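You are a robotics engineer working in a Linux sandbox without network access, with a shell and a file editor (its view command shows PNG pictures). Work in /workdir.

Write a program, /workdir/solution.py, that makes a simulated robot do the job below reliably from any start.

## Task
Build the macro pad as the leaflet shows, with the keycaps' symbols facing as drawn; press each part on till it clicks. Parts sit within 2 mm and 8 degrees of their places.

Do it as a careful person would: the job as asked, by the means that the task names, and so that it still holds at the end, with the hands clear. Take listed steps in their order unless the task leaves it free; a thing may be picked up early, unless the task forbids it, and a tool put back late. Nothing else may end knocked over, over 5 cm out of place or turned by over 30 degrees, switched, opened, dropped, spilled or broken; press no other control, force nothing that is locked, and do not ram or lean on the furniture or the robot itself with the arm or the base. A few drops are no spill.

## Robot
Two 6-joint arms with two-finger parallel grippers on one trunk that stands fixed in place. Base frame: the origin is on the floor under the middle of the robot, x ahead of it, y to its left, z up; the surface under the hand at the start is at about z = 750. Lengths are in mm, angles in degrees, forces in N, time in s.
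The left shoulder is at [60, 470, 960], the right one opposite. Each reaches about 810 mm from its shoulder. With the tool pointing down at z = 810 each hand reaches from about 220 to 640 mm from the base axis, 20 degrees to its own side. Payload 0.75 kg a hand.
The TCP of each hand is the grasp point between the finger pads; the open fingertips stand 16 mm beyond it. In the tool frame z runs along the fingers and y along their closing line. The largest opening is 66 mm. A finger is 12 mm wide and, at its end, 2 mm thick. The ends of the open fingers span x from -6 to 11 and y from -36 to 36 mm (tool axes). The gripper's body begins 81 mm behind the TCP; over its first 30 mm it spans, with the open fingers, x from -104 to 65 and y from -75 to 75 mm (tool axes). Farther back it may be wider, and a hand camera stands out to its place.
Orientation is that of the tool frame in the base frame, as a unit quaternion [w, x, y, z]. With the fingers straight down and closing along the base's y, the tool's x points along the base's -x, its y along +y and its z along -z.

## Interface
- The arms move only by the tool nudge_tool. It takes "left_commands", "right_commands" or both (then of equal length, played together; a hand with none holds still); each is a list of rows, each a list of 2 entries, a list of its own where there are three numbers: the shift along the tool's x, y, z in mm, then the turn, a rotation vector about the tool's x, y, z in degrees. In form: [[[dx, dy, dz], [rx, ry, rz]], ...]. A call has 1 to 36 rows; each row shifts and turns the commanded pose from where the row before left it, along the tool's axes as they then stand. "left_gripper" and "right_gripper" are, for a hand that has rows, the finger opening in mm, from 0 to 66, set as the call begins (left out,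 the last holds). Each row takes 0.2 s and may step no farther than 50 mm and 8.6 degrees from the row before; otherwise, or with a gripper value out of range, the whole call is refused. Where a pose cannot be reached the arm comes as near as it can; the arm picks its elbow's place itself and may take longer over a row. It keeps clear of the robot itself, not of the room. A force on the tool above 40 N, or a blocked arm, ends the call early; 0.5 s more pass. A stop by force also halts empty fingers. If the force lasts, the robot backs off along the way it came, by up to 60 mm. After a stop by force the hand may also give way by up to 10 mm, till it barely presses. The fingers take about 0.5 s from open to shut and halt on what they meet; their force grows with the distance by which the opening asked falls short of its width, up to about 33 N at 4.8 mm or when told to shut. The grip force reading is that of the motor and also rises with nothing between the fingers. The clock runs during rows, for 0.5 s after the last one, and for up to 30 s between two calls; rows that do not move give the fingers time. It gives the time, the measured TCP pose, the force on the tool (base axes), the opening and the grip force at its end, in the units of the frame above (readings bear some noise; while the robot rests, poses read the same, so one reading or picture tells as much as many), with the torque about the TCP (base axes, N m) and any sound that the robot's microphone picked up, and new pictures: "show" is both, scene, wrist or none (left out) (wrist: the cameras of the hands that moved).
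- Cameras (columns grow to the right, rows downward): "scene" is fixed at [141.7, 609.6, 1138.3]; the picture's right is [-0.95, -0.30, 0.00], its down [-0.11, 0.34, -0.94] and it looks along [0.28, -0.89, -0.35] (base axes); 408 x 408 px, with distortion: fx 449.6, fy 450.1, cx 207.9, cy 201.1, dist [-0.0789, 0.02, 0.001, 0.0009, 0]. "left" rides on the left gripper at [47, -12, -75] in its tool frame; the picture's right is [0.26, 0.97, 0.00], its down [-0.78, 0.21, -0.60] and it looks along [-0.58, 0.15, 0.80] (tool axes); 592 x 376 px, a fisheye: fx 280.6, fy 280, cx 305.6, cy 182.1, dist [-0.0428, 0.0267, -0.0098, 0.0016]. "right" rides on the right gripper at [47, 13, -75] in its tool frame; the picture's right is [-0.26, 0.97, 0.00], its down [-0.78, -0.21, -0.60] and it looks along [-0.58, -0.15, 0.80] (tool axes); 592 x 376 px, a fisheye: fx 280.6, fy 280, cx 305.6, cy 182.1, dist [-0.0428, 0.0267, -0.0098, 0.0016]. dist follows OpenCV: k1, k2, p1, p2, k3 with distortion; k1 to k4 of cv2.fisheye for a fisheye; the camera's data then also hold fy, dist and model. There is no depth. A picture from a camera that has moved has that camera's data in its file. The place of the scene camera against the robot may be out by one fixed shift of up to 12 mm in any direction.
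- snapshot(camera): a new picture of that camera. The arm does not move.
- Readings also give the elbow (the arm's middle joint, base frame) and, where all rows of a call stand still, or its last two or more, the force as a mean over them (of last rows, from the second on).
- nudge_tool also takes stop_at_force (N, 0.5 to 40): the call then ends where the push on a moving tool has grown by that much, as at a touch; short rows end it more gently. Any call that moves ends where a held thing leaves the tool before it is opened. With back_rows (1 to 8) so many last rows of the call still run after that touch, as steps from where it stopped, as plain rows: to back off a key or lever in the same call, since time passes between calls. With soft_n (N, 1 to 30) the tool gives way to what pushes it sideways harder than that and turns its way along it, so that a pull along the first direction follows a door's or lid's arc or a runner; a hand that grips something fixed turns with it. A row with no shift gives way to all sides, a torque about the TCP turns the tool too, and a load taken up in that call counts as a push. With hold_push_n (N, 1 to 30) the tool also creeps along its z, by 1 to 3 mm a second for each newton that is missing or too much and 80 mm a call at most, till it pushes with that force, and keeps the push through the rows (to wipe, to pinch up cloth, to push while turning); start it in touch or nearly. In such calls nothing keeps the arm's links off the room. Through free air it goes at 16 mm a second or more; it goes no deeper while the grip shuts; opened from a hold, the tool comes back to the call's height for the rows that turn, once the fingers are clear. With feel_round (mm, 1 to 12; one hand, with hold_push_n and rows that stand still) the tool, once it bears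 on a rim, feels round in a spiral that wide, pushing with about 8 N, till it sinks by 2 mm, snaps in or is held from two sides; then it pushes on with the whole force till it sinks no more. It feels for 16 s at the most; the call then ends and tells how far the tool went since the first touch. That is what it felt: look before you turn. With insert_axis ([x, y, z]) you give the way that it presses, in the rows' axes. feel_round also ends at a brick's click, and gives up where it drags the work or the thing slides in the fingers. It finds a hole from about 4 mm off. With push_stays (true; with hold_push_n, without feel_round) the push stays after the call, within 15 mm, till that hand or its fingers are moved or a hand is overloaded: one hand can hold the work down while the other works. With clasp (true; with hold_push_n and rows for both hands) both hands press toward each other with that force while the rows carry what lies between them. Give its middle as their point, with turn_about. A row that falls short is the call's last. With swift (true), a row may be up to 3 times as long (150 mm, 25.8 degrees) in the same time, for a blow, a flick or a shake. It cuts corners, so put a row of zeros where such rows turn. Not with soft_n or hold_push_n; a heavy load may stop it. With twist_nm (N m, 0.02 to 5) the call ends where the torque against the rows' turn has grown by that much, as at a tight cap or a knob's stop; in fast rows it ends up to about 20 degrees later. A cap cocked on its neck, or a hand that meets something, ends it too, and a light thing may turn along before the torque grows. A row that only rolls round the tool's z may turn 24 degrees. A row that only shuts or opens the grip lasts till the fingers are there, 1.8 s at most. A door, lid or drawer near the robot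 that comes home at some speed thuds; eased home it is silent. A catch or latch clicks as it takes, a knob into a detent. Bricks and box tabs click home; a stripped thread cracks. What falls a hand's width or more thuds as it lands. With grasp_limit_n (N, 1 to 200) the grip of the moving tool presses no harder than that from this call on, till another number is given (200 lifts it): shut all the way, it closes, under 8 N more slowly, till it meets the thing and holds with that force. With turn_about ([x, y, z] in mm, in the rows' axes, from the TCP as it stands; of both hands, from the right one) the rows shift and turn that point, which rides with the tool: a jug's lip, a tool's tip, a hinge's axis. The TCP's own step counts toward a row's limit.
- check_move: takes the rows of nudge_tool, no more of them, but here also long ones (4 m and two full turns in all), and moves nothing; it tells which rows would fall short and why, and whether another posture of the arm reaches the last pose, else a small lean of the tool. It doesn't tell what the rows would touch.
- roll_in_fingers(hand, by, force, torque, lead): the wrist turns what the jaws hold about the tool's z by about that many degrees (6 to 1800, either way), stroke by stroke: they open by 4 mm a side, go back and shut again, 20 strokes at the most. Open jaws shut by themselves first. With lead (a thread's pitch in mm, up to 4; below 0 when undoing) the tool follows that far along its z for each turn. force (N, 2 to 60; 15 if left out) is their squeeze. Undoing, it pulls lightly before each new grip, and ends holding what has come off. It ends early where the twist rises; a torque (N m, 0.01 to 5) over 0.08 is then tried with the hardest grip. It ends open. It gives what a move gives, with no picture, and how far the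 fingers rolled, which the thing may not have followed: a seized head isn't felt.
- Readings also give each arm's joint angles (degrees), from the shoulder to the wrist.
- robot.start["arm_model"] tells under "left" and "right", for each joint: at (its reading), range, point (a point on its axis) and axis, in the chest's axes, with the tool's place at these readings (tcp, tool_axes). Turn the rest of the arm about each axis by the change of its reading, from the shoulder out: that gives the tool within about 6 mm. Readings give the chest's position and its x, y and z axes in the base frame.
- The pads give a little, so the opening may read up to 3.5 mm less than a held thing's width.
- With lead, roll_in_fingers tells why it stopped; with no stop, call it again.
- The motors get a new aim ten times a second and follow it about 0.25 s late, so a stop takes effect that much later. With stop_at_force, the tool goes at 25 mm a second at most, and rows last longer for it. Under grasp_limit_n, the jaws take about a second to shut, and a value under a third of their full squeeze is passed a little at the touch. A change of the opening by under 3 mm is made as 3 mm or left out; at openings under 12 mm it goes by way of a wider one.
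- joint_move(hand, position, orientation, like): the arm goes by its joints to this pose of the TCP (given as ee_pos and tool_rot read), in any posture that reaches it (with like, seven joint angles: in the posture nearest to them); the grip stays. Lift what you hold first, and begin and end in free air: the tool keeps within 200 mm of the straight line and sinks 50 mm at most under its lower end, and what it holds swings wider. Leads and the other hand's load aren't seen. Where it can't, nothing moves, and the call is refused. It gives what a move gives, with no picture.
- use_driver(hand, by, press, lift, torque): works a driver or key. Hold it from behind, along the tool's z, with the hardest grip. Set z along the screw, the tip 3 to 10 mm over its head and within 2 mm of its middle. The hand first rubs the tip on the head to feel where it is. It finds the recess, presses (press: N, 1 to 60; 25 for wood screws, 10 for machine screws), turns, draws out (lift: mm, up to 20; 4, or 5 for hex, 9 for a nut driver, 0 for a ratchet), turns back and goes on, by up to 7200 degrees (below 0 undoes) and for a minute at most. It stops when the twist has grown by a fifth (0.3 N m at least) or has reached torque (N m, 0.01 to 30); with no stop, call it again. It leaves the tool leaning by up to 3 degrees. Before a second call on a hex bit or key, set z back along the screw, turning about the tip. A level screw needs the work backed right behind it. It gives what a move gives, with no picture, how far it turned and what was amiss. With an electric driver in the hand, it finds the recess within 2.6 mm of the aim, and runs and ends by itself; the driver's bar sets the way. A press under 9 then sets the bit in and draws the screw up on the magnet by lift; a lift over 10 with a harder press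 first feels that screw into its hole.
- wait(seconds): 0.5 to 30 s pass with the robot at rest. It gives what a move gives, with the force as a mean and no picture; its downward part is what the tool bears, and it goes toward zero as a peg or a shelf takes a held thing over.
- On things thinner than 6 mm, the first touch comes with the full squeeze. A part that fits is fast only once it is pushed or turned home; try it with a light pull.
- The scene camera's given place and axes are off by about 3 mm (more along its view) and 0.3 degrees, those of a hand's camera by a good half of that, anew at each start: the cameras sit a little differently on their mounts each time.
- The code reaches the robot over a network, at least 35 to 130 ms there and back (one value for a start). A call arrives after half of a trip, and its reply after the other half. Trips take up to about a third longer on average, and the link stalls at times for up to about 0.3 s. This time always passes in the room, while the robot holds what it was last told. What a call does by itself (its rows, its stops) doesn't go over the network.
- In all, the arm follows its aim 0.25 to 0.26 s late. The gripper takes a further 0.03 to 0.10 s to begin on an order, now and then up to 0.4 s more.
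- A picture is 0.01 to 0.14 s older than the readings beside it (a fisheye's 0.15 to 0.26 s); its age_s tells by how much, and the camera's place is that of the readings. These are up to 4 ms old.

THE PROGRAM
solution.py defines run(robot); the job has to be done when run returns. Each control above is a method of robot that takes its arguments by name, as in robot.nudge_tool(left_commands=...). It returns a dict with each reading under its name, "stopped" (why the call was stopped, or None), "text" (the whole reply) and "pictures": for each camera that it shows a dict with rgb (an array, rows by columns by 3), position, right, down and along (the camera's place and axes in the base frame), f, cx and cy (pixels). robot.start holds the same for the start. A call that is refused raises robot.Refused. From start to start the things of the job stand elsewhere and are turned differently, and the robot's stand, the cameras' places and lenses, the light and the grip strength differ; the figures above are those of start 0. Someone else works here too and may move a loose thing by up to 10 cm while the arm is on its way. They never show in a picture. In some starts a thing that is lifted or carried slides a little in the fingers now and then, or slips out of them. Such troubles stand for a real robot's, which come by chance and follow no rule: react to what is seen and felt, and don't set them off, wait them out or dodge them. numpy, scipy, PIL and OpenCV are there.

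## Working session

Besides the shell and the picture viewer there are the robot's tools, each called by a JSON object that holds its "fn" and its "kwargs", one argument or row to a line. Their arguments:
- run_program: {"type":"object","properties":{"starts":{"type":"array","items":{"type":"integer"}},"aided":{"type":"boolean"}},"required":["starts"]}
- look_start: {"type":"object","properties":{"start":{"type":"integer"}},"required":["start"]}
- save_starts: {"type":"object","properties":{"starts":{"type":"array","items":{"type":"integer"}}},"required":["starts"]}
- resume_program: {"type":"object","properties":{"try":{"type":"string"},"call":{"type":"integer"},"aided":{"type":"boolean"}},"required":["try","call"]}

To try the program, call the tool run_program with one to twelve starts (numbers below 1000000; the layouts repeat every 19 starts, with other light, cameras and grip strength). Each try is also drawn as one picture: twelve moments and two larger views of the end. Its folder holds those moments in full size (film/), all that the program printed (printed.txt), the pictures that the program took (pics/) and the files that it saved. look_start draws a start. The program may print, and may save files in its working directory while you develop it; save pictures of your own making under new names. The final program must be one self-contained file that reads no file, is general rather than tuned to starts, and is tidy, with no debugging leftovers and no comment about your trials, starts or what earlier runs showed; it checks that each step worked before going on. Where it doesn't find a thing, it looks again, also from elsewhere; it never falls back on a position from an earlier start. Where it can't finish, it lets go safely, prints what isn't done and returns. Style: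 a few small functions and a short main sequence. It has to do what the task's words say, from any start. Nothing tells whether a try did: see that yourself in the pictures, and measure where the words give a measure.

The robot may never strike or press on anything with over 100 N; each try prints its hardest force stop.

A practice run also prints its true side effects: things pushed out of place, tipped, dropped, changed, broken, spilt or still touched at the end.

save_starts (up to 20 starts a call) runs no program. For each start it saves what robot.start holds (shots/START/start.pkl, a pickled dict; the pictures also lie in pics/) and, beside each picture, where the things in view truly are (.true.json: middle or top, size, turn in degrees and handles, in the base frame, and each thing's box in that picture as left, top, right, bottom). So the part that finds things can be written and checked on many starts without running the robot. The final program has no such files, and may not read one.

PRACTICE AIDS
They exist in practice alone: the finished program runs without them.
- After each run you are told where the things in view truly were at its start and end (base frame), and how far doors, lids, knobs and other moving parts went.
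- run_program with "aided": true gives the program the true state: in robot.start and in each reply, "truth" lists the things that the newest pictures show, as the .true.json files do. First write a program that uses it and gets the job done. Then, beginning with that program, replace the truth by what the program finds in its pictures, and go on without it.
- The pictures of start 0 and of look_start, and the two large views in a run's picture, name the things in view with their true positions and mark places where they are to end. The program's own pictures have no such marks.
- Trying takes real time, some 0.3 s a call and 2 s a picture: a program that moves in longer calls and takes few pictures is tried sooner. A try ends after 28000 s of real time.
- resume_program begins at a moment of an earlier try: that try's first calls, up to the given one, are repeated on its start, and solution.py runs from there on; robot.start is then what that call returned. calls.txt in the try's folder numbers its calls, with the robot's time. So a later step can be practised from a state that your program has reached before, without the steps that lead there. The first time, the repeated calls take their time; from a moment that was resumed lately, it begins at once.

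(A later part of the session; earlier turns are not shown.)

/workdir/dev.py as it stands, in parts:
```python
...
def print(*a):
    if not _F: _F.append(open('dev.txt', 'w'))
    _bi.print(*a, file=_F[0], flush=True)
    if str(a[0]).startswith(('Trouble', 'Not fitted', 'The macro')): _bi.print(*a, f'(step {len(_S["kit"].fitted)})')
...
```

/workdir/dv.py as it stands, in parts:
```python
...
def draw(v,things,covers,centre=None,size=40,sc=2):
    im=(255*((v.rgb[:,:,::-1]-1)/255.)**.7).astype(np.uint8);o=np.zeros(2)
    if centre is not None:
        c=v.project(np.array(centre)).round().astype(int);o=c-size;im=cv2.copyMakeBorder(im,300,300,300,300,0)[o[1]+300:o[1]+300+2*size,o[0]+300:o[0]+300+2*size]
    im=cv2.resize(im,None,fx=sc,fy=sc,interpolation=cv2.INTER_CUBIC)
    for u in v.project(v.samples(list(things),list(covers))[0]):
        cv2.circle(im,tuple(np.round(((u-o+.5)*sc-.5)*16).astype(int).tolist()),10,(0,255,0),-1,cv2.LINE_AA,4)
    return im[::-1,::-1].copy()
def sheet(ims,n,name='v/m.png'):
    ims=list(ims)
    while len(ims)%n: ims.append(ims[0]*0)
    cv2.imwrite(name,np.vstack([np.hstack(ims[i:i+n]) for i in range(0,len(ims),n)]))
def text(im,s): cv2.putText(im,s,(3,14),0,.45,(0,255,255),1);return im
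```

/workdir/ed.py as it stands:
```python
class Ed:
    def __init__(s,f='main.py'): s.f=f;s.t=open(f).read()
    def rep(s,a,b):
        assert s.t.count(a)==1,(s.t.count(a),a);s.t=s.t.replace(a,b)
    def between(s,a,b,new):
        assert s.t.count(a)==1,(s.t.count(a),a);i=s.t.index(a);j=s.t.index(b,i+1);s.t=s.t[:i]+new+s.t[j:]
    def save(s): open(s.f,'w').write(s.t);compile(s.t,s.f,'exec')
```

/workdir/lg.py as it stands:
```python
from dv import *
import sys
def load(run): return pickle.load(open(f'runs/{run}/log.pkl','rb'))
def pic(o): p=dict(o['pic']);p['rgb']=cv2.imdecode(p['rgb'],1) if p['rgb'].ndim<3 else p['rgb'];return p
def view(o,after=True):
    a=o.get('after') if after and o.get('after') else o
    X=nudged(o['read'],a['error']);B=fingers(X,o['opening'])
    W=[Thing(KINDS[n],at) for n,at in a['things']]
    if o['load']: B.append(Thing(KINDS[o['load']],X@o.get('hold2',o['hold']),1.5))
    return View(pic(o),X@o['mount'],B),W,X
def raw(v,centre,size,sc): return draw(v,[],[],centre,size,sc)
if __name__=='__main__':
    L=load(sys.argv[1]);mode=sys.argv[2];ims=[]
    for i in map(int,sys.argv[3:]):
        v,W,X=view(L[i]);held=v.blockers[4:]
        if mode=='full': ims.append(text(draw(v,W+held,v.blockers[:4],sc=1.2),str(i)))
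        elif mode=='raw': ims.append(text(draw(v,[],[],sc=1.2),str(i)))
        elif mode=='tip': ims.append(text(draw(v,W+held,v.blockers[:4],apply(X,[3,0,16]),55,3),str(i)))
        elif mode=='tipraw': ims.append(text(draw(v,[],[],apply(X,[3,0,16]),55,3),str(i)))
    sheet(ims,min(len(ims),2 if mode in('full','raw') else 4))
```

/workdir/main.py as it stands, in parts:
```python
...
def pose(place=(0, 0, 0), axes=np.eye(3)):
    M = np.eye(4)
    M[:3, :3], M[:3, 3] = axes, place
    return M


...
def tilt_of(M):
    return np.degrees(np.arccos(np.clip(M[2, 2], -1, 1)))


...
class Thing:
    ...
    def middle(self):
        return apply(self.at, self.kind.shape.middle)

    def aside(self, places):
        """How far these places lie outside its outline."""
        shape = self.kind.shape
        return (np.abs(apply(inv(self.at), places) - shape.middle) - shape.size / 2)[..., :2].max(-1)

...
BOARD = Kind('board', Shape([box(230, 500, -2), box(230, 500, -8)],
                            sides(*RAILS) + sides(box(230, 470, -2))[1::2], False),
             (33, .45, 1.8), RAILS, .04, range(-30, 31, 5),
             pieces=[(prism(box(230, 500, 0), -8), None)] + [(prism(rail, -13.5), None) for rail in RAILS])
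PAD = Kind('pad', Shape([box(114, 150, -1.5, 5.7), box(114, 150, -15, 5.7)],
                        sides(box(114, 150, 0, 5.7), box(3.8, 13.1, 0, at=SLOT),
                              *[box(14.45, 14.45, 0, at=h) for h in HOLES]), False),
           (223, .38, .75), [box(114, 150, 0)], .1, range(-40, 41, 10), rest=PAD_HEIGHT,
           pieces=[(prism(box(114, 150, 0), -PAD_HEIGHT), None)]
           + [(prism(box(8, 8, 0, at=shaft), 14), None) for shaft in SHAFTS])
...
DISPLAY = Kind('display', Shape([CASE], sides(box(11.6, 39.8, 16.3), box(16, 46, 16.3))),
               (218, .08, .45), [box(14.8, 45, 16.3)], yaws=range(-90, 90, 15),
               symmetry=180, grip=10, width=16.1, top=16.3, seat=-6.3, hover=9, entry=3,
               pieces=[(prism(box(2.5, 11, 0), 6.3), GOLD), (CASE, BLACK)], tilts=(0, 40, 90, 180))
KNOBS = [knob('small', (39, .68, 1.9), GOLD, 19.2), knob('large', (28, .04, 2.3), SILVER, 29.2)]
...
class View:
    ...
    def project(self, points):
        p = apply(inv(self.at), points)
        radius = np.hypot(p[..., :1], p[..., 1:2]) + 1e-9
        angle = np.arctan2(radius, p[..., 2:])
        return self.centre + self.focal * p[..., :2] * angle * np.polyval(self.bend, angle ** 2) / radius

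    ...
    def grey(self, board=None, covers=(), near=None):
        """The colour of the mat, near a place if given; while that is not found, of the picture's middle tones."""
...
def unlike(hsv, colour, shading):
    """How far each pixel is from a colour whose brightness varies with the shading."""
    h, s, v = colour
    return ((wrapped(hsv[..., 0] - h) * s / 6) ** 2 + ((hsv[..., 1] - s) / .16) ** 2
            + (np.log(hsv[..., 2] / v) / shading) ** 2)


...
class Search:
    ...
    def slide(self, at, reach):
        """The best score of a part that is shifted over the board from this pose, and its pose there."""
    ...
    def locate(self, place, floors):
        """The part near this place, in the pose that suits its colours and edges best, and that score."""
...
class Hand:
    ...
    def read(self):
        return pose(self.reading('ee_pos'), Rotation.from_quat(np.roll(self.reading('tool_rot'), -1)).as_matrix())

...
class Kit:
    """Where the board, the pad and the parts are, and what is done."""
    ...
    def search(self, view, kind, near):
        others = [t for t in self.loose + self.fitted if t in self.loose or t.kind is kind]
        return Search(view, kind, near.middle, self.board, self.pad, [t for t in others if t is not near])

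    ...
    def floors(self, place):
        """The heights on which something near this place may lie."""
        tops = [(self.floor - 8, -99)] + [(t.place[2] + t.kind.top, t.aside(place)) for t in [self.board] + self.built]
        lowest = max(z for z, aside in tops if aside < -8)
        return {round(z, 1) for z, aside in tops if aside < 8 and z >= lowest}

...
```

{"fn": "run_program", "kwargs": {
  "starts": [5003,5004,5005,5008,5009,5016,5022,5023,5027,5030],
  "aided": true
}}

```text
start 5003: the program ran to its end; ended at 208 s after 122 calls; force stops 0; side effects: none; picture: runs/042_start5003/film.png
truly, at the start (base frame, mm): key switch middle [435.0, 75.0, 768.0], turned -90.0 degrees; key switch middle [435.0, 40.0, 768.0], turned -90.0 degrees; key switch middle [435.0, 5.0, 768.0], turned -90.0 degrees; key switch middle [435.0, -30.0, 768.0], turned -90.0 degrees; key switch middle [375.0, 75.0, 768.0], turned -90.0 degrees; key switch middle [375.0, 40.0, 768.0], turned -90.0 degrees; key switch middle [375.0, 5.0, 768.0], turned -90.0 degrees; key switch middle [375.0, -30.0, 768.0], turned -90.0 degrees; red keycap middle [387.0, -351.0, 764.0], turned -90.0 degrees; orange keycap middle [447.0, -253.0, 764.0], turned -90.0 degrees; yellow keycap middle [327.0, -302.0, 764.0], turned -90.0 degrees; green keycap middle [447.0, -351.0, 764.0], turned -90.0 degrees; teal keycap middle [447.0, -302.0, 764.0], turned -90.0 degrees; blue keycap middle [327.0, -253.0, 764.0], turned -90.0 degrees; purple keycap middle [387.0, -302.0, 764.0], turned -90.0 degrees; white keycap middle [387.0, -253.0, 764.0], turned -90.0 degrees
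truly, at the end (base frame, mm): key switch middle [435.0, 75.0, 768.0], turned -90.0 degrees; key switch middle [435.0, 40.0, 768.0], turned -90.0 degrees; key switch middle [435.0, 5.0, 768.0], turned -90.0 degrees; key switch middle [435.0, -30.0, 768.0], turned -90.0 degrees; key switch middle [375.0, 75.0, 768.0], turned -90.0 degrees; key switch middle [375.0, 40.0, 768.0], turned -90.0 degrees; key switch middle [375.0, 5.0, 768.0], turned -90.0 degrees; key switch middle [375.0, -30.0, 768.0], turned -90.0 degrees; red keycap middle [387.0, -351.0, 764.0], turned -90.0 degrees; orange keycap middle [447.0, -253.0, 764.0], turned -90.0 degrees; yellow keycap middle [327.0, -302.0, 764.0], turned -90.0 degrees; green keycap middle [447.0, -351.0, 764.0], turned -90.0 degrees; teal keycap middle [447.0, -302.0, 764.0], turned -90.0 degrees; blue keycap middle [327.0, -253.0, 764.0], turned -90.0 degrees; purple keycap middle [387.0, -302.0, 764.0], turned -90.0 degrees; white keycap middle [387.0, -253.0, 764.0], turned -90.0 degrees

start 5004: the program ran to its end; ended at 143 s after 83 calls; force stops 0; side effects: none; picture: runs/042_start5004/film.png
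truly, at the start (base frame, mm): key switch middle [435.0, 225.0, 768.0], turned -90.0 degrees; key switch middle [435.0, 190.0, 768.0], turned -90.0 degrees; key switch middle [435.0, 155.0, 768.0], turned -90.0 degrees; key switch middle [435.0, 120.0, 768.0], turned -90.0 degrees; key switch middle [375.0, 225.0, 768.0], turned -90.0 degrees; key switch middle [375.0, 190.0, 768.0], turned -90.0 degrees; key switch middle [375.0, 155.0, 768.0], turned -90.0 degrees; key switch middle [375.0, 120.0, 768.0], turned -90.0 degrees; red keycap middle [387.0, -201.0, 764.0], turned -90.0 degrees; orange keycap middle [447.0, -103.0, 764.0], turned -90.0 degrees; yellow keycap middle [327.0, -152.0, 764.0], turned -90.0 degrees; green keycap middle [447.0, -201.0, 764.0], turned -90.0 degrees; teal keycap middle [447.0, -152.0, 764.0], turned -90.0 degrees; blue keycap middle [327.0, -103.0, 764.0], turned -90.0 degrees; purple keycap middle [387.0, -152.0, 764.0], turned -90.0 degrees; white keycap middle [387.0, -103.0, 764.0], turned -90.0 degrees
truly, at the end (base frame, mm): key switch middle [435.0, 225.0, 768.0], turned -90.0 degrees; key switch middle [435.0, 190.0, 768.0], turned -90.0 degrees; key switch middle [435.0, 155.0, 768.0], turned -90.0 degrees; key switch middle [435.0, 120.0, 768.0], turned -90.0 degrees; key switch middle [375.0, 225.0, 768.0], turned -90.0 degrees; key switch middle [375.0, 190.0, 768.0], turned -90.0 degrees; key switch middle [375.0, 155.0, 768.0], turned -90.0 degrees; key switch middle [375.0, 120.0, 768.0], turned -90.0 degrees; red keycap middle [387.0, -201.0, 764.0], turned -90.0 degrees; orange keycap middle [447.0, -103.0, 764.0], turned -90.0 degrees; yellow keycap middle [327.0, -152.0, 764.0], turned -90.0 degrees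; green keycap middle [447.0, -201.0, 764.0], turned -90.0 degrees; teal keycap middle [447.0, -152.0, 764.0], turned -90.0 degrees; blue keycap middle [327.0, -103.0, 764.0], turned -90.0 degrees; purple keycap middle [387.0, -152.0, 764.0], turned -90.0 degrees; white keycap middle [387.0, -103.0, 764.0], turned -90.0 degrees

start 5005: the program ran to its end; ended at 234 s after 132 calls; force stops 0; side effects: none; picture: runs/042_start5005/film.png
truly, at the start (base frame, mm): key switch middle [435.0, 175.0, 768.0], turned -90.0 degrees; key switch middle [435.0, 140.0, 768.0], turned -90.0 degrees; key switch middle [435.0, 105.0, 768.0], turned -90.0 degrees; key switch middle [435.0, 70.0, 768.0], turned -90.0 degrees; key switch middle [375.0, 175.0, 768.0], turned -90.0 degrees; key switch middle [375.0, 140.0, 768.0], turned -90.0 degrees; key switch middle [375.0, 105.0, 768.0], turned -90.0 degrees; key switch middle [375.0, 70.0, 768.0], turned -90.0 degrees; red keycap middle [387.0, -251.0, 764.0], turned -90.0 degrees; orange keycap middle [447.0, -153.0, 764.0], turned -90.0 degrees; yellow keycap middle [327.0, -202.0, 764.0], turned -90.0 degrees; green keycap middle [447.0, -251.0, 764.0], turned -90.0 degrees; teal keycap middle [447.0, -202.0, 764.0], turned -90.0 degrees; blue keycap middle [327.0, -153.0, 764.0], turned -90.0 degrees; purple keycap middle [387.0, -202.0, 764.0], turned -90.0 degrees; white keycap middle [387.0, -153.0, 764.0], turned -90.0 degrees
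truly, at the end (base frame, mm): key switch middle [435.0, 175.0, 768.0], turned -90.0 degrees; key switch middle [435.0, 140.0, 768.0], turned -90.0 degrees; key switch middle [435.0, 105.0, 768.0], turned -90.0 degrees; key switch middle [435.0, 70.0, 768.0], turned -90.0 degrees; key switch middle [375.0, 175.0, 768.0], turned -90.0 degrees; key switch middle [375.0, 140.0, 768.0], turned -90.0 degrees; key switch middle [375.0, 105.0, 768.0], turned -90.0 degrees; key switch middle [375.0, 70.0, 768.0], turned -90.0 degrees; red keycap middle [387.0, -251.0, 764.0], turned -90.0 degrees; orange keycap middle [447.0, -153.0, 764.0], turned -90.0 degrees; yellow keycap middle [327.0, -202.0, 764.0], turned -90.0 degrees; green keycap middle [447.0, -251.0, 764.0], turned -90.0 degrees; teal keycap middle [447.0, -202.0, 764.0], turned -90.0 degrees; blue keycap middle [327.0, -153.0, 764.0], turned -90.0 degrees; purple keycap middle [387.0, -202.0, 764.0], turned -90.0 degrees; white keycap middle [387.0, -153.0, 764.0], turned -90.0 degrees

start 5008: the program ran to its end; ended at 220 s after 106 calls; force stops 0; side effects: none; picture: runs/042_start5008/film.png
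truly, at the start (base frame, mm): key switch middle [435.0, 125.0, 768.0], turned -90.0 degrees; key switch middle [435.0, 90.0, 768.0], turned -90.0 degrees; key switch middle [435.0, 55.0, 768.0], turned -90.0 degrees; key switch middle [435.0, 20.0, 768.0], turned -90.0 degrees; key switch middle [375.0, 125.0, 768.0], turned -90.0 degrees; key switch middle [375.0, 90.0, 768.0], turned -90.0 degrees; key switch middle [375.0, 55.0, 768.0], turned -90.0 degrees; key switch middle [375.0, 20.0, 768.0], turned -90.0 degrees; red keycap middle [387.0, -301.0, 764.0], turned -90.0 degrees; orange keycap middle [447.0, -203.0, 764.0], turned -90.0 degrees; yellow keycap middle [327.0, -252.0, 764.0], turned -90.0 degrees; green keycap middle [447.0, -301.0, 764.0], turned -90.0 degrees; teal keycap middle [447.0, -252.0, 764.0], turned -90.0 degrees; blue keycap middle [327.0, -203.0, 764.0], turned -90.0 degrees; purple keycap middle [387.0, -252.0, 764.0], turned -90.0 degrees; white keycap middle [387.0, -203.0, 764.0], turned -90.0 degrees
truly, at the end (base frame, mm): key switch middle [435.0, 125.0, 768.0], turned -90.0 degrees; key switch middle [435.0, 90.0, 768.0], turned -90.0 degrees; key switch middle [435.0, 55.0, 768.0], turned -90.0 degrees; key switch middle [435.0, 20.0, 768.0], turned -90.0 degrees; key switch middle [375.0, 125.0, 768.0], turned -90.0 degrees; key switch middle [375.0, 90.0, 768.0], turned -90.0 degrees; key switch middle [375.0, 55.0, 768.0], turned -90.0 degrees; key switch middle [375.0, 20.0, 768.0], turned -90.0 degrees; red keycap middle [387.0, -301.0, 764.0], turned -90.0 degrees; orange keycap middle [447.0, -203.0, 764.0], turned -90.0 degrees; yellow keycap middle [327.0, -252.0, 764.0], turned -90.0 degrees; green keycap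 middle [447.0, -301.0, 764.0], turned -90.0 degrees; teal keycap middle [447.0, -252.0, 764.0], turned -90.0 degrees; blue keycap middle [327.0, -203.0, 764.0], turned -90.0 degrees; purple keycap middle [387.0, -252.0, 764.0], turned -90.0 degrees; white keycap middle [387.0, -203.0, 764.0], turned -90.0 degrees

start 5009: the program ran to its end; ended at 199 s after 108 calls; force stops 0; side effects: none; picture: runs/042_start5009/film.png
truly, at the start (base frame, mm): key switch middle [485.0, 226.0, 768.0], turned -90.0 degrees; key switch middle [485.0, 191.0, 768.0], turned -90.0 degrees; key switch middle [485.0, 156.0, 768.0], turned -90.0 degrees; key switch middle [485.0, 121.0, 768.0], turned -90.0 degrees; key switch middle [425.0, 226.0, 768.0], turned -90.0 degrees; key switch middle [425.0, 191.0, 768.0], turned -90.0 degrees; key switch middle [425.0, 156.0, 768.0], turned -90.0 degrees; key switch middle [425.0, 121.0, 768.0], turned -90.0 degrees; red keycap middle [437.0, -201.0, 764.0], turned -90.0 degrees; orange keycap middle [497.0, -103.0, 764.0], turned -90.0 degrees; yellow keycap middle [377.0, -152.0, 764.0], turned -90.0 degrees; green keycap middle [497.0, -201.0, 764.0], turned -90.0 degrees; teal keycap middle [497.0, -152.0, 764.0], turned -90.0 degrees; blue keycap middle [377.0, -103.0, 764.0], turned -90.0 degrees; purple keycap middle [437.0, -152.0, 764.0], turned -90.0 degrees; white keycap middle [437.0, -103.0, 764.0], turned -90.0 degrees
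truly, at the end (base frame, mm): key switch middle [485.0, 226.0, 768.0], turned -90.0 degrees; key switch middle [485.0, 191.0, 768.0], turned -90.0 degrees; key switch middle [485.0, 156.0, 768.0], turned -90.0 degrees; key switch middle [485.0, 121.0, 768.0], turned -90.0 degrees; key switch middle [425.0, 226.0, 768.0], turned -90.0 degrees; key switch middle [425.0, 191.0, 768.0], turned -90.0 degrees; key switch middle [425.0, 156.0, 768.0], turned -90.0 degrees; key switch middle [425.0, 121.0, 768.0], turned -90.0 degrees; red keycap middle [437.0, -201.0, 764.0], turned -90.0 degrees; orange keycap middle [497.0, -103.0, 764.0], turned -90.0 degrees; yellow keycap middle [377.0, -152.0, 764.0], turned -90.0 degrees; green keycap middle [497.0, -201.0, 764.0], turned -90.0 degrees; teal keycap middle [497.0, -152.0, 764.0], turned -90.0 degrees; blue keycap middle [377.0, -103.0, 764.0], turned -90.0 degrees; purple keycap middle [437.0, -152.0, 764.0], turned -90.0 degrees; white keycap middle [437.0, -103.0, 764.0], turned -90.0 degrees

start 5016: the program ran to its end; ended at 166 s after 88 calls; force stops 0; side effects: none; picture: runs/042_start5016/film.png
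truly, at the start (base frame, mm): key switch middle [435.0, 125.0, 768.0], turned -90.0 degrees; key switch middle [435.0, 90.0, 768.0], turned -90.0 degrees; key switch middle [435.0, 55.0, 768.0], turned -90.0 degrees; key switch middle [435.0, 20.0, 768.0], turned -90.0 degrees; key switch middle [375.0, 125.0, 768.0], turned -90.0 degrees; key switch middle [375.0, 90.0, 768.0], turned -90.0 degrees; key switch middle [375.0, 55.0, 768.0], turned -90.0 degrees; key switch middle [375.0, 20.0, 768.0], turned -90.0 degrees; red keycap middle [387.0, -301.0, 764.0], turned -90.0 degrees; orange keycap middle [447.0, -203.0, 764.0], turned -90.0 degrees; yellow keycap middle [327.0, -252.0, 764.0], turned -90.0 degrees; green keycap middle [447.0, -301.0, 764.0], turned -90.0 degrees; teal keycap middle [447.0, -252.0, 764.0], turned -90.0 degrees; blue keycap middle [327.0, -203.0, 764.0], turned -90.0 degrees; purple keycap middle [387.0, -252.0, 764.0], turned -90.0 degrees; white keycap middle [387.0, -203.0, 764.0], turned -90.0 degrees
truly, at the end (base frame, mm): key switch middle [435.0, 125.0, 768.0], turned -90.0 degrees; key switch middle [435.0, 90.0, 768.0], turned -90.0 degrees; key switch middle [435.0, 55.0, 768.0], turned -90.0 degrees; key switch middle [435.0, 20.0, 768.0], turned -90.0 degrees; key switch middle [375.0, 125.0, 768.0], turned -90.0 degrees; key switch middle [375.0, 90.0, 768.0], turned -90.0 degrees; key switch middle [375.0, 55.0, 768.0], turned -90.0 degrees; key switch middle [375.0, 20.0, 768.0], turned -90.0 degrees; red keycap middle [387.0, -301.0, 764.0], turned -90.0 degrees; orange keycap middle [447.0, -203.0, 764.0], turned -90.0 degrees; yellow keycap middle [327.0, -252.0, 764.0], turned -90.0 degrees; green keycap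 middle [447.0, -301.0, 764.0], turned -90.0 degrees; teal keycap middle [447.0, -252.0, 764.0], turned -90.0 degrees; blue keycap middle [327.0, -203.0, 764.0], turned -90.0 degrees; purple keycap middle [387.0, -252.0, 764.0], turned -90.0 degrees; white keycap middle [387.0, -203.0, 764.0], turned -90.0 degrees

start 5022: the program ran to its end; ended at 225 s after 112 calls; force stops 0; side effects: none; picture: runs/042_start5022/film.png
truly, at the start (base frame, mm): key switch middle [435.0, 75.0, 768.0], turned -90.0 degrees; key switch middle [435.0, 40.0, 768.0], turned -90.0 degrees; key switch middle [435.0, 5.0, 768.0], turned -90.0 degrees; key switch middle [435.0, -30.0, 768.0], turned -90.0 degrees; key switch middle [375.0, 75.0, 768.0], turned -90.0 degrees; key switch middle [375.0, 40.0, 768.0], turned -90.0 degrees; key switch middle [375.0, 5.0, 768.0], turned -90.0 degrees; key switch middle [375.0, -30.0, 768.0], turned -90.0 degrees; red keycap middle [387.0, -351.0, 764.0], turned -90.0 degrees; orange keycap middle [447.0, -253.0, 764.0], turned -90.0 degrees; yellow keycap middle [327.0, -302.0, 764.0], turned -90.0 degrees; green keycap middle [447.0, -351.0, 764.0], turned -90.0 degrees; teal keycap middle [447.0, -302.0, 764.0], turned -90.0 degrees; blue keycap middle [327.0, -253.0, 764.0], turned -90.0 degrees; purple keycap middle [387.0, -302.0, 764.0], turned -90.0 degrees; white keycap middle [387.0, -253.0, 764.0], turned -90.0 degrees
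truly, at the end (base frame, mm): key switch middle [435.0, 75.0, 768.0], turned -90.0 degrees; key switch middle [435.0, 40.0, 768.0], turned -90.0 degrees; key switch middle [435.0, 5.0, 768.0], turned -90.0 degrees; key switch middle [435.0, -30.0, 768.0], turned -90.0 degrees; key switch middle [375.0, 75.0, 768.0], turned -90.0 degrees; key switch middle [375.0, 40.0, 768.0], turned -90.0 degrees; key switch middle [375.0, 5.0, 768.0], turned -90.0 degrees; key switch middle [375.0, -30.0, 768.0], turned -90.0 degrees; red keycap middle [387.0, -351.0, 764.0], turned -90.0 degrees; orange keycap middle [447.0, -253.0, 764.0], turned -90.0 degrees; yellow keycap middle [327.0, -302.0, 764.0], turned -90.0 degrees; green keycap middle [447.0, -351.0, 764.0], turned -90.0 degrees; teal keycap middle [447.0, -302.0, 764.0], turned -90.0 degrees; blue keycap middle [327.0, -253.0, 764.0], turned -90.0 degrees; purple keycap middle [387.0, -302.0, 764.0], turned -90.0 degrees; white keycap middle [387.0, -253.0, 764.0], turned -90.0 degrees

start 5023: the program ran to its end; ended at 212 s after 105 calls; force stops 0; side effects: none; picture: runs/042_start5023/film.png
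truly, at the start (base frame, mm): key switch middle [435.0, 225.0, 768.0], turned -90.0 degrees; key switch middle [435.0, 190.0, 768.0], turned -90.0 degrees; key switch middle [435.0, 155.0, 768.0], turned -90.0 degrees; key switch middle [435.0, 120.0, 768.0], turned -90.0 degrees; key switch middle [375.0, 225.0, 768.0], turned -90.0 degrees; key switch middle [375.0, 190.0, 768.0], turned -90.0 degrees; key switch middle [375.0, 155.0, 768.0], turned -90.0 degrees; key switch middle [375.0, 120.0, 768.0], turned -90.0 degrees; red keycap middle [387.0, -201.0, 764.0], turned -90.0 degrees; orange keycap middle [447.0, -103.0, 764.0], turned -90.0 degrees; yellow keycap middle [327.0, -152.0, 764.0], turned -90.0 degrees; green keycap middle [447.0, -201.0, 764.0], turned -90.0 degrees; teal keycap middle [447.0, -152.0, 764.0], turned -90.0 degrees; blue keycap middle [327.0, -103.0, 764.0], turned -90.0 degrees; purple keycap middle [387.0, -152.0, 764.0], turned -90.0 degrees; white keycap middle [387.0, -103.0, 764.0], turned -90.0 degrees
truly, at the end (base frame, mm): key switch middle [435.0, 225.0, 768.0], turned -90.0 degrees; key switch middle [435.0, 190.0, 768.0], turned -90.0 degrees; key switch middle [435.0, 155.0, 768.0], turned -90.0 degrees; key switch middle [435.0, 120.0, 768.0], turned -90.0 degrees; key switch middle [375.0, 225.0, 768.0], turned -90.0 degrees; key switch middle [375.0, 190.0, 768.0], turned -90.0 degrees; key switch middle [375.0, 155.0, 768.0], turned -90.0 degrees; key switch middle [375.0, 120.0, 768.0], turned -90.0 degrees; red keycap middle [387.0, -201.0, 764.0], turned -90.0 degrees; orange keycap middle [447.0, -103.0, 764.0], turned -90.0 degrees; yellow keycap middle [327.0, -152.0, 764.0], turned -90.0 degrees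; green keycap middle [447.0, -201.0, 764.0], turned -90.0 degrees; teal keycap middle [447.0, -152.0, 764.0], turned -90.0 degrees; blue keycap middle [327.0, -103.0, 764.0], turned -90.0 degrees; purple keycap middle [387.0, -152.0, 764.0], turned -90.0 degrees; white keycap middle [387.0, -103.0, 764.0], turned -90.0 degrees

start 5027: the program ran to its end; ended at 119 s after 64 calls; force stops 0; side effects: none; picture: runs/042_start5027/film.png
truly, at the start (base frame, mm): key switch middle [435.0, 125.0, 768.0], turned -90.0 degrees; key switch middle [435.0, 90.0, 768.0], turned -90.0 degrees; key switch middle [435.0, 55.0, 768.0], turned -90.0 degrees; key switch middle [435.0, 20.0, 768.0], turned -90.0 degrees; key switch middle [375.0, 125.0, 768.0], turned -90.0 degrees; key switch middle [375.0, 90.0, 768.0], turned -90.0 degrees; key switch middle [375.0, 55.0, 768.0], turned -90.0 degrees; key switch middle [375.0, 20.0, 768.0], turned -90.0 degrees; red keycap middle [387.0, -301.0, 764.0], turned -90.0 degrees; orange keycap middle [447.0, -203.0, 764.0], turned -90.0 degrees; yellow keycap middle [327.0, -252.0, 764.0], turned -90.0 degrees; green keycap middle [447.0, -301.0, 764.0], turned -90.0 degrees; teal keycap middle [447.0, -252.0, 764.0], turned -90.0 degrees; blue keycap middle [327.0, -203.0, 764.0], turned -90.0 degrees; purple keycap middle [387.0, -252.0, 764.0], turned -90.0 degrees; white keycap middle [387.0, -203.0, 764.0], turned -90.0 degrees
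truly, at the end (base frame, mm): key switch middle [435.0, 125.0, 768.0], turned -90.0 degrees; key switch middle [435.0, 90.0, 768.0], turned -90.0 degrees; key switch middle [435.0, 55.0, 768.0], turned -90.0 degrees; key switch middle [435.0, 20.0, 768.0], turned -90.0 degrees; key switch middle [375.0, 125.0, 768.0], turned -90.0 degrees; key switch middle [375.0, 90.0, 768.0], turned -90.0 degrees; key switch middle [375.0, 55.0, 768.0], turned -90.0 degrees; key switch middle [375.0, 20.0, 768.0], turned -90.0 degrees; red keycap middle [387.0, -301.0, 764.0], turned -90.0 degrees; orange keycap middle [447.0, -203.0, 764.0], turned -90.0 degrees; yellow keycap middle [327.0, -252.0, 764.0], turned -90.0 degrees; green keycap middle [447.0, -301.0, 764.0], turned -90.0 degrees; teal keycap middle [447.0, -252.0, 764.0], turned -90.0 degrees; blue keycap middle [327.0, -203.0, 764.0], turned -90.0 degrees; purple keycap middle [387.0, -252.0, 764.0], turned -90.0 degrees; white keycap middle [387.0, -203.0, 764.0], turned -90.0 degrees

start 5030: the program ran to its end; ended at 164 s after 91 calls; force stops 0; side effects: none; picture: runs/042_start5030/film.png
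truly, at the start (base frame, mm): key switch middle [435.0, 125.0, 768.0], turned -90.0 degrees; key switch middle [435.0, 90.0, 768.0], turned -90.0 degrees; key switch middle [435.0, 55.0, 768.0], turned -90.0 degrees; key switch middle [435.0, 20.0, 768.0], turned -90.0 degrees; key switch middle [375.0, 125.0, 768.0], turned -90.0 degrees; key switch middle [375.0, 90.0, 768.0], turned -90.0 degrees; key switch middle [375.0, 55.0, 768.0], turned -90.0 degrees; key switch middle [375.0, 20.0, 768.0], turned -90.0 degrees; red keycap middle [387.0, -301.0, 764.0], turned -90.0 degrees; orange keycap middle [447.0, -203.0, 764.0], turned -90.0 degrees; yellow keycap middle [327.0, -252.0, 764.0], turned -90.0 degrees; green keycap middle [447.0, -301.0, 764.0], turned -90.0 degrees; teal keycap middle [447.0, -252.0, 764.0], turned -90.0 degrees; blue keycap middle [327.0, -203.0, 764.0], turned -90.0 degrees; purple keycap middle [387.0, -252.0, 764.0], turned -90.0 degrees; white keycap middle [387.0, -203.0, 764.0], turned -90.0 degrees
truly, at the end (base frame, mm): key switch middle [435.0, 125.0, 768.0], turned -90.0 degrees; key switch middle [435.0, 90.0, 768.0], turned -90.0 degrees; key switch middle [435.0, 55.0, 768.0], turned -90.0 degrees; key switch middle [435.0, 20.0, 768.0], turned -90.0 degrees; key switch middle [375.0, 125.0, 768.0], turned -90.0 degrees; key switch middle [375.0, 90.0, 768.0], turned -90.0 degrees; key switch middle [375.0, 55.0, 768.0], turned -90.0 degrees; key switch middle [375.0, 20.0, 768.0], turned -90.0 degrees; red keycap middle [387.0, -301.0, 764.0], turned -90.0 degrees; orange keycap middle [447.0, -203.0, 764.0], turned -90.0 degrees; yellow keycap middle [327.0, -252.0, 764.0], turned -90.0 degrees; green keycap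 middle [447.0, -301.0, 764.0], turned -90.0 degrees; teal keycap middle [447.0, -252.0, 764.0], turned -90.0 degrees; blue keycap middle [327.0, -203.0, 764.0], turned -90.0 degrees; purple keycap middle [387.0, -252.0, 764.0], turned -90.0 degrees; white keycap middle [387.0, -203.0, 764.0], turned -90.0 degrees
```

```bash
cd /workdir; grep -h "DROP\|TRUTH\|RESURVEY" runs/042*/dev.txt | cut -c1-200 | head -40; cat > t80.py <<'E'
from lg import *
import re
ims=[]
for run in sorted(glob.glob('runs/042*')):
    run=run[5:];L=load(run);txt=open(f'runs/{run}/dev.txt').read()
    place=np.array(re.search(r'DROP \[(.*)\]',txt).group(1).split(),float);place[2]=768
    for i in [int(m) for m in re.findall(r'TRUTH (\d+)',txt)][::2]:
        v,W,X=view(L[i])
        ims.append(text(draw(v,[],[],place,110,1.3),run[9:]+' '+str(i)))
sheet(ims,5)
E
python t80.py
```

```text
DROP [ 310. -119.  826.]
TRUTH 13 []
TRUTH 14 []
TRUTH 15 []
TRUTH 16 []
RESURVEY 17
DROP [325.  36. 805.]
TRUTH 11 []
TRUTH 12 []
TRUTH 13 []
TRUTH 14 []
RESURVEY 15
DROP [314. -20. 794.]
TRUTH 22 []
TRUTH 23 []
TRUTH 24 []
TRUTH 25 []
RESURVEY 26
DROP [301. -76. 801.]
TRUTH 21 []
TRUTH 22 []
TRUTH 23 []
TRUTH 24 []
RESURVEY 25
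DROP [427.  35. 805.]
TRUTH 13 []
TRUTH 14 []
TRUTH 15 []
TRUTH 16 []
RESURVEY 17
DROP [363. -73. 818.]
TRUTH 11 []
TRUTH 12 []
TRUTH 13 []
TRUTH 14 []
RESURVEY 15
DROP [ 344. -121.  836.]
TRUTH 20 []
TRUTH 21 []
TRUTH 22 []
```

View /workdir/v/m.png

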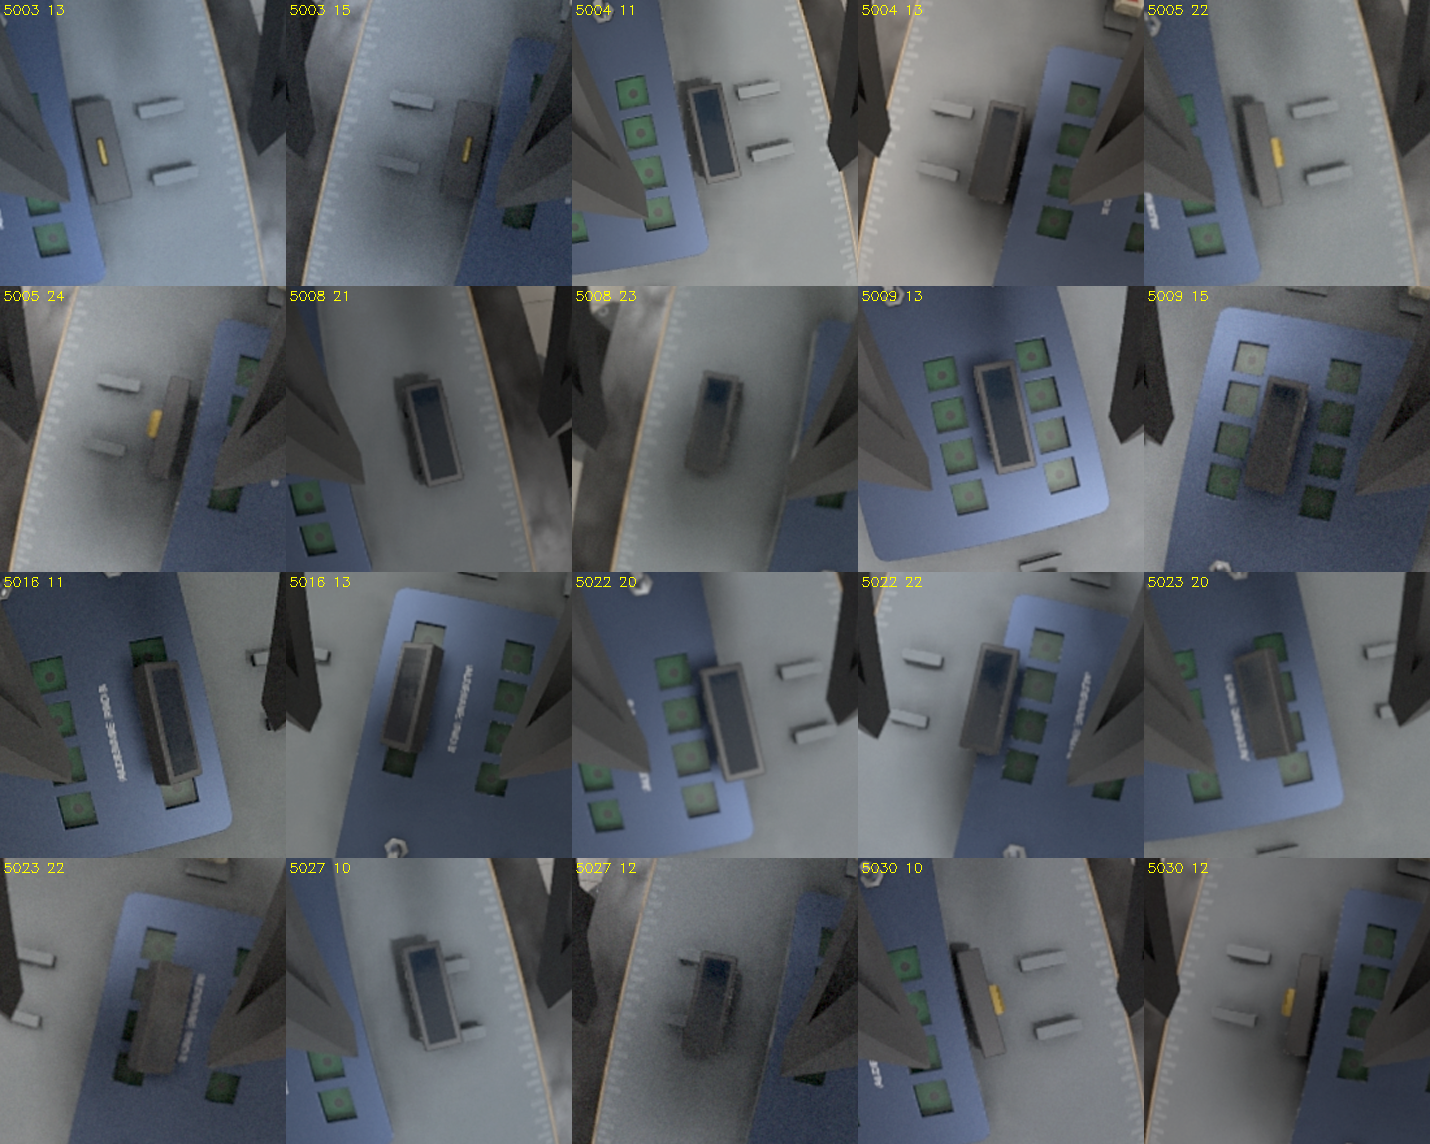

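```bash
cd /workdir; cat > t81.py <<'E'
from lg import *
import re,main
def kit_for(W):
    k=Kit.__new__(Kit);k.pad=[t for t in W if t.kind is PAD][0];k.board=[t for t in W if t.kind is BOARD][0]
    k.loose=[t for t in W if t.kind not in(PAD,BOARD,DISPLAY) and k.pad.aside(t.place)>0];k.fitted=[t for t in W if t.kind not in(PAD,BOARD,DISPLAY) and k.pad.aside(t.place)<=0];return k
OFF={5003:(18,0),5004:(0,0),5005:(8,0),5008:(0,0),5009:(0,0),5016:(-10,0),5022:(-5,0),5023:(0,0),5027:(0,0),5030:(12,0)}
if __name__=='__main__':
  ims=[]
  for run in sorted(glob.glob('runs/042*')):
    run=run[5:];L=load(run);txt=open(f'runs/{run}/dev.txt').read()
    place=np.array(re.search(r'DROP \[(.*)\]',txt).group(1).split(),float);place[2]=768;place[:2]+=OFF[int(run[-4:])];out=[]
    for n,i in enumerate([int(m) for m in re.findall(r'TRUTH (\d+)',txt)]):
        v,W,X=view(L[i]);k=kit_for(W)
        S=k.search(v,DISPLAY,Thing(DISPLAY,pose(place)));sc,P=S.locate(place,k.floors(place))
        out.append(f'{sc:.2f} c{S.slide(P.at,0)[0]:.2f} t{tilt_of(P.at):3.0f} {(P.middle-place-[0,0,k.floor-768]).round().astype(int)}')
        if n%2==0: ims.append(text(draw(v,[P],v.blockers,place,70,2),run[9:]+f' {sc:.2f} t{tilt_of(P.at):.0f}'))
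    print(run,' | '.join(out))
  sheet(ims,5)
E
python t81.py
```

```text
042_start5003 0.52 c0.30 t173 [0 1 5] | 0.21 c-0.06 t170 [-1  0  5] | 0.57 c0.44 t175 [0 0 5] | 0.80 c0.77 t176 [0 0 5]
042_start5004 0.34 c0.24 t 38 [ 2 -7 10] | 0.38 c0.17 t  5 [ 0 -8 11] | 0.77 c0.83 t  5 [ 0 -8 12] | 0.66 c0.53 t  2 [ 0 -4 12]
042_start5005 0.40 c0.31 t 72 [ 6 -2  9] | 0.12 c-0.11 t110 [ 7 -3  8] | 0.37 c0.20 t176 [ 7 -3  5] | 0.67 c0.62 t 97 [5 3 8]
042_start5008 0.45 c0.45 t 36 [ 1  0 10] | 0.38 c0.35 t 63 [ 4 -4  9] | 0.12 c-0.05 t 25 [-1 -1  9] | 0.24 c0.06 t 20 [ 0  2 10]
042_start5009 0.32 c0.03 t  6 [-2 -3 29] | 0.37 c0.19 t  2 [-1 -4 29] | 0.76 c0.78 t  9 [-1 -4 29] | 0.49 c0.28 t 13 [-3 -4 28]
042_start5016 0.55 c0.44 t 38 [ 2  6 27] | 0.39 c0.22 t 30 [ 3  6 27] | 0.69 c0.61 t 29 [ 2  5 27] | 0.42 c0.21 t 31 [ 3  6 27]
042_start5022 0.45 c0.37 t 10 [-1  3 10] | 0.17 c-0.02 t  8 [-3  6 11] | 0.52 c0.41 t  5 [ 1  5 30] | 0.65 c0.53 t  2 [ 1  5 29]
042_start5023 0.79 c0.77 t 34 [10 -6 26] | 0.61 c0.58 t 36 [10 -6 27] | 0.92 c1.12 t 28 [10 -6 27] | 0.91 c1.07 t 41 [10 -6 27]
042_start5027 0.31 c0.20 t 18 [ 1 -5 13] | 0.29 c0.21 t 63 [ 4 -8 10] | 0.23 c0.07 t 40 [ 1 -9 10] | 0.39 c0.22 t 19 [ 0 -2 10]
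042_start5030 0.38 c0.09 t 89 [-4  0  8] | 0.20 c-0.09 t 97 [ 1 -6 26] | 0.38 c0.17 t 89 [-3  0  8] | 0.60 c0.44 t 90 [-4 -1  8]
```

```bash
cd /workdir; cat > t82.py <<'E'
from t81 import *
ims=[]
for run in sorted(glob.glob('runs/042*')):
    run=run[5:];L=load(run);txt=open(f'runs/{run}/dev.txt').read()
    place=np.array(re.search(r'DROP \[(.*)\]',txt).group(1).split(),float);place[2]=768;place[:2]+=OFF[int(run[-4:])];out=[]
    for n,i in enumerate([int(m) for m in re.findall(r'TRUTH (\d+)',txt)]):
        if n%2: continue
        v,W,X=view(L[i]);k=kit_for(W)
        g=v.grey(k.board,[k.pad],place);rel=cv2.GaussianBlur(v.rgb,(0,0),.7)/g
        hsv=cv2.cvtColor(rel,cv2.COLOR_RGB2HSV);c=v.project(place).round().astype(int)
        crop=lambda a:cv2.resize(cv2.copyMakeBorder(a,100,100,100,100,0)[c[1]+30:c[1]+170,c[0]+60:c[0]+140][::-1,::-1],None,fx=1.7,fy=1.7)
        V=cv2.applyColorMap((crop(hsv[...,2]).clip(0,1.275)*200).astype(np.uint8),cv2.COLORMAP_TURBO)
        B=cv2.applyColorMap(((crop(np.log(rel[...,2]/rel[...,0]))+.3).clip(0,1)*255).astype(np.uint8),cv2.COLORMAP_TURBO)
        ims.append(text(np.hstack([V,B]),run[9:]))
bar=cv2.applyColorMap(np.tile(np.linspace(0,255,272*5).astype(np.uint8),(20,1)),cv2.COLORMAP_TURBO)
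sheet(ims,5);im=cv2.imread('v/m.png');cv2.imwrite('v/m.png',np.vstack([im,bar]))
E
python t82.py
```

```text
(no output)
```

View /workdir/v/m.png

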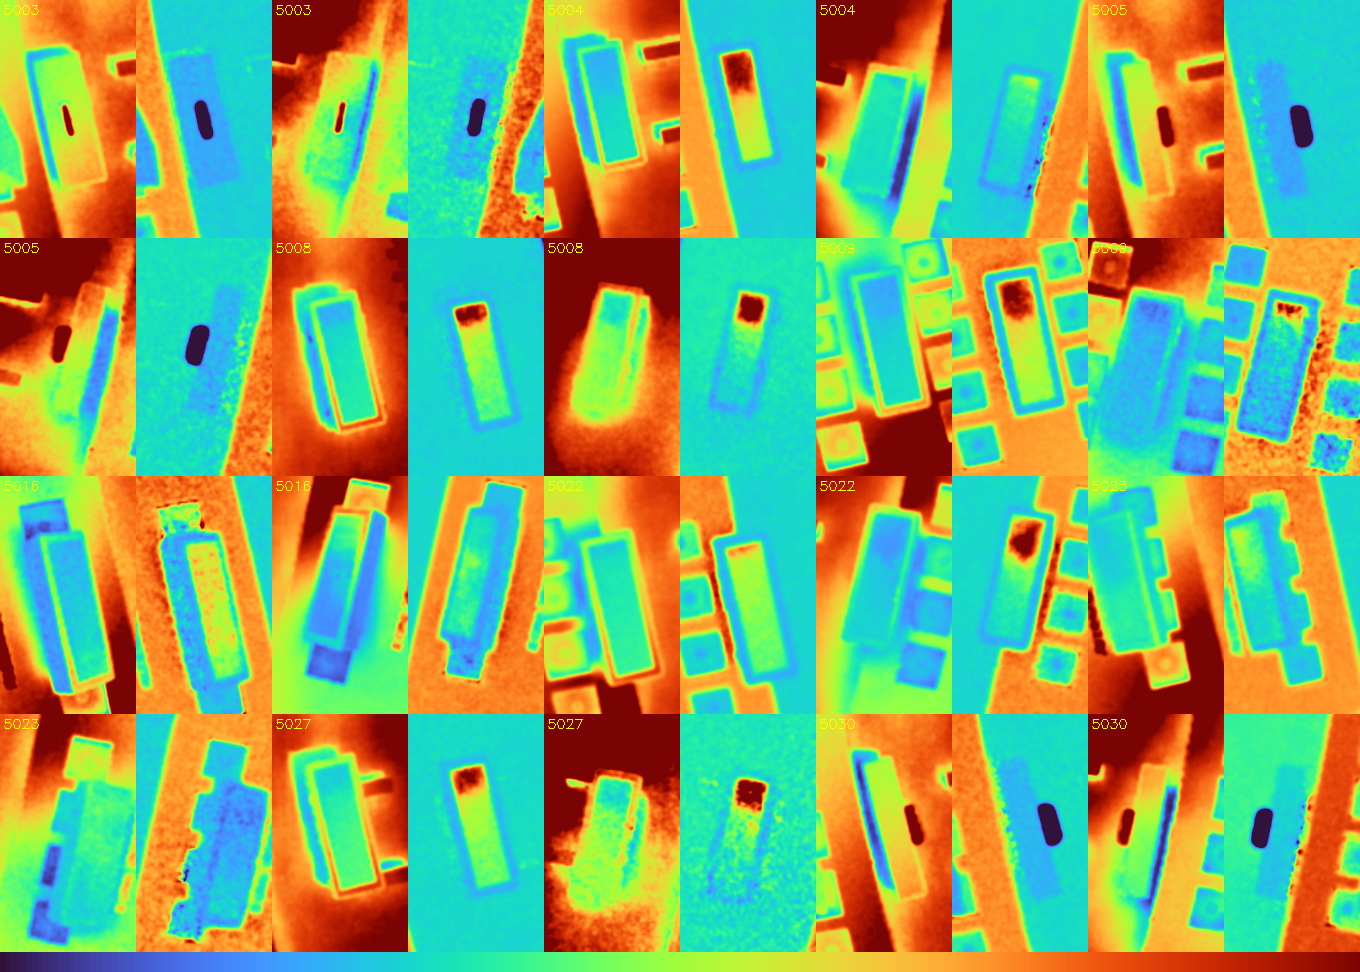

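```bash
cd /workdir; cp main.py main_v9.py; python - <<'E'
from ed import Ed
e=Ed()
e.rep("""        hsv = cv2.cvtColor(cv2.GaussianBlur(view.rgb, (0, 0), .5) / view.grey(board, [pad], near), cv2.COLOR_RGB2HSV)
        light""","""        rgb = cv2.GaussianBlur(view.rgb, (0, 0), .5) / view.grey(board, [pad], near)
        hsv = cv2.cvtColor(rgb, cv2.COLOR_RGB2HSV)
        light""")
e.rep("""        body[(view.rgb.max(2) > 248) & (kind in KNOBS)] = 4     # glare
""","""        body[(view.rgb.max(2) > 248) & (kind in KNOBS)] = 4     # glare
        if kind is DISPLAY:
            body = DISPLAY_GAIN(rgb, hsv, light)
""")
e.rep("""def resting(kind, axes""","""def DISPLAY_GAIN(rgb, hsv, light):
    tint = cv2.GaussianBlur(np.log(rgb[..., 2] / rgb[..., 0]), (0, 0), 1)
    ground = np.minimum((tint / P[0]) ** 2 + (light / np.where(light > 0, .2, P[1])) ** 2, unlike(hsv, PAD.colour, .45)).clip(0, 4)
    return ground - np.minimum(unlike(hsv, (20, .08, P[2]), .5), unlike(hsv, (218, .2, .45), .4)).clip(0, 7) - P[3]

P = [.04, .6, .6, 0]

def resting(kind, axes""")
e.save()
E
cat > t83.py <<'E'
from t81 import *
import sys
TILT={5003:180,5004:0,5005:90,5008:0,5009:0,5016:30,5022:0,5023:35,5027:0,5030:90}
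cases=[]
for run in sorted(glob.glob('runs/042*')):
    run=run[5:];L=load(run);txt=open(f'runs/{run}/dev.txt').read()
    place=np.array(re.search(r'DROP \[(.*)\]',txt).group(1).split(),float);place[2]=768;place[:2]+=OFF[int(run[-4:])]
    for n,i in enumerate([int(m) for m in re.findall(r'TRUTH (\d+)',txt)]):
        if n%2==0:
            v,W,X=view(L[i]);cases.append((run[9:],v,kit_for(W),place,TILT[int(run[-4:])]))
for run in ['041_start101','041_start102','040_start88','040_start92','040_start86','041_start95','041_start105','041_start98','040_start77','039_start73']:
    L=load(run);txt=open(f'runs/{run}/dev.txt').read()
    i=int(re.search(r'look#(\d+) [^\n]* display ',txt).group(1));v,W,X=view(L[i]);D=[t for t in W if t.kind is DISPLAY][0]
    cases.append((run[9:],v,kit_for(W),D.middle,0))
def test(show=False):
    out=[];ims=[]
    for name,v,k,place,tilt in cases:
        S=k.search(v,DISPLAY,Thing(DISPLAY,pose(place)));sc,P=S.locate(place,k.floors(place))
        out.append((sc,tilt_of(P.at)-tilt))
        if show: ims.append(text(draw(v,[P],v.blockers,place,58,2),name+f' {sc:.2f} t{tilt_of(P.at):.0f} z{P.middle[2]-k.floor:.0f}'))
    if show: sheet(ims,6)
    out=np.array(out);print(main.P,'wrong',(abs(out[:,1])>15).sum(),'scores',np.percentile(out[:,0],[0,10,50,90]).round(2),out[:,1].round().astype(int))
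if __name__=='__main__':
    for P in [[.04,.6,.6,0],[.03,.8,.6,0],[.04,.4,.6,0],[.04,.6,.6,.7]]:
        main.P[:]=P;test()
    main.P[:]=[.04,.6,.6,0];test(True)
E
time python t83.py
```

```text
[0.04, 0.6, 0.6, 0] wrong 7 scores [0.19 0.42 0.6  0.71] [ -8  -5   3   5  -1  -2   4   1   6   9  -2  -1  10   6 -19  -1  37  46  -1  -1  39  50 166  36   9   7   7   5   8   7]
[0.03, 0.8, 0.6, 0] wrong 5 scores [0.26 0.44 0.61 0.75] [ -8  -5   6   5  -1  -2   4   1  22   9  -2  -1  10   6 142  -1   7   7  -1  -1   3  50 166  36   6   8   7   7   8   7]
[0.04, 0.4, 0.6, 0] wrong 6 scores [0.26 0.5  0.67 0.78] [ -8  -5   3   5  -1  -2   6   2   6   9  -2  -1  10  23  -1  -3  37 177  -1  -1  39  50  10  36   9   2   7   6   8   7]
[0.04, 0.6, 0.6, 0.7] wrong 7 scores [0.09 0.3  0.46 0.58] [ -8  -5   6   5  -1  -2   4   1   6   9  -2  -1 180   6 142  -2  37 177  -1  -1   8  50 166  36  10   7   8   7   8   7]
[0.04, 0.6, 0.6, 0] wrong 7 scores [0.19 0.42 0.6  0.71] [ -8  -5   3   5  -1  -2   4   1   6   9  -2  -1  10   6 -19  -1  37  46  -1  -1  39  50 166  36   9   7   7   5   8   7]
real	1m45.673s
user	1m43.804s
sys	0m0.521s
```

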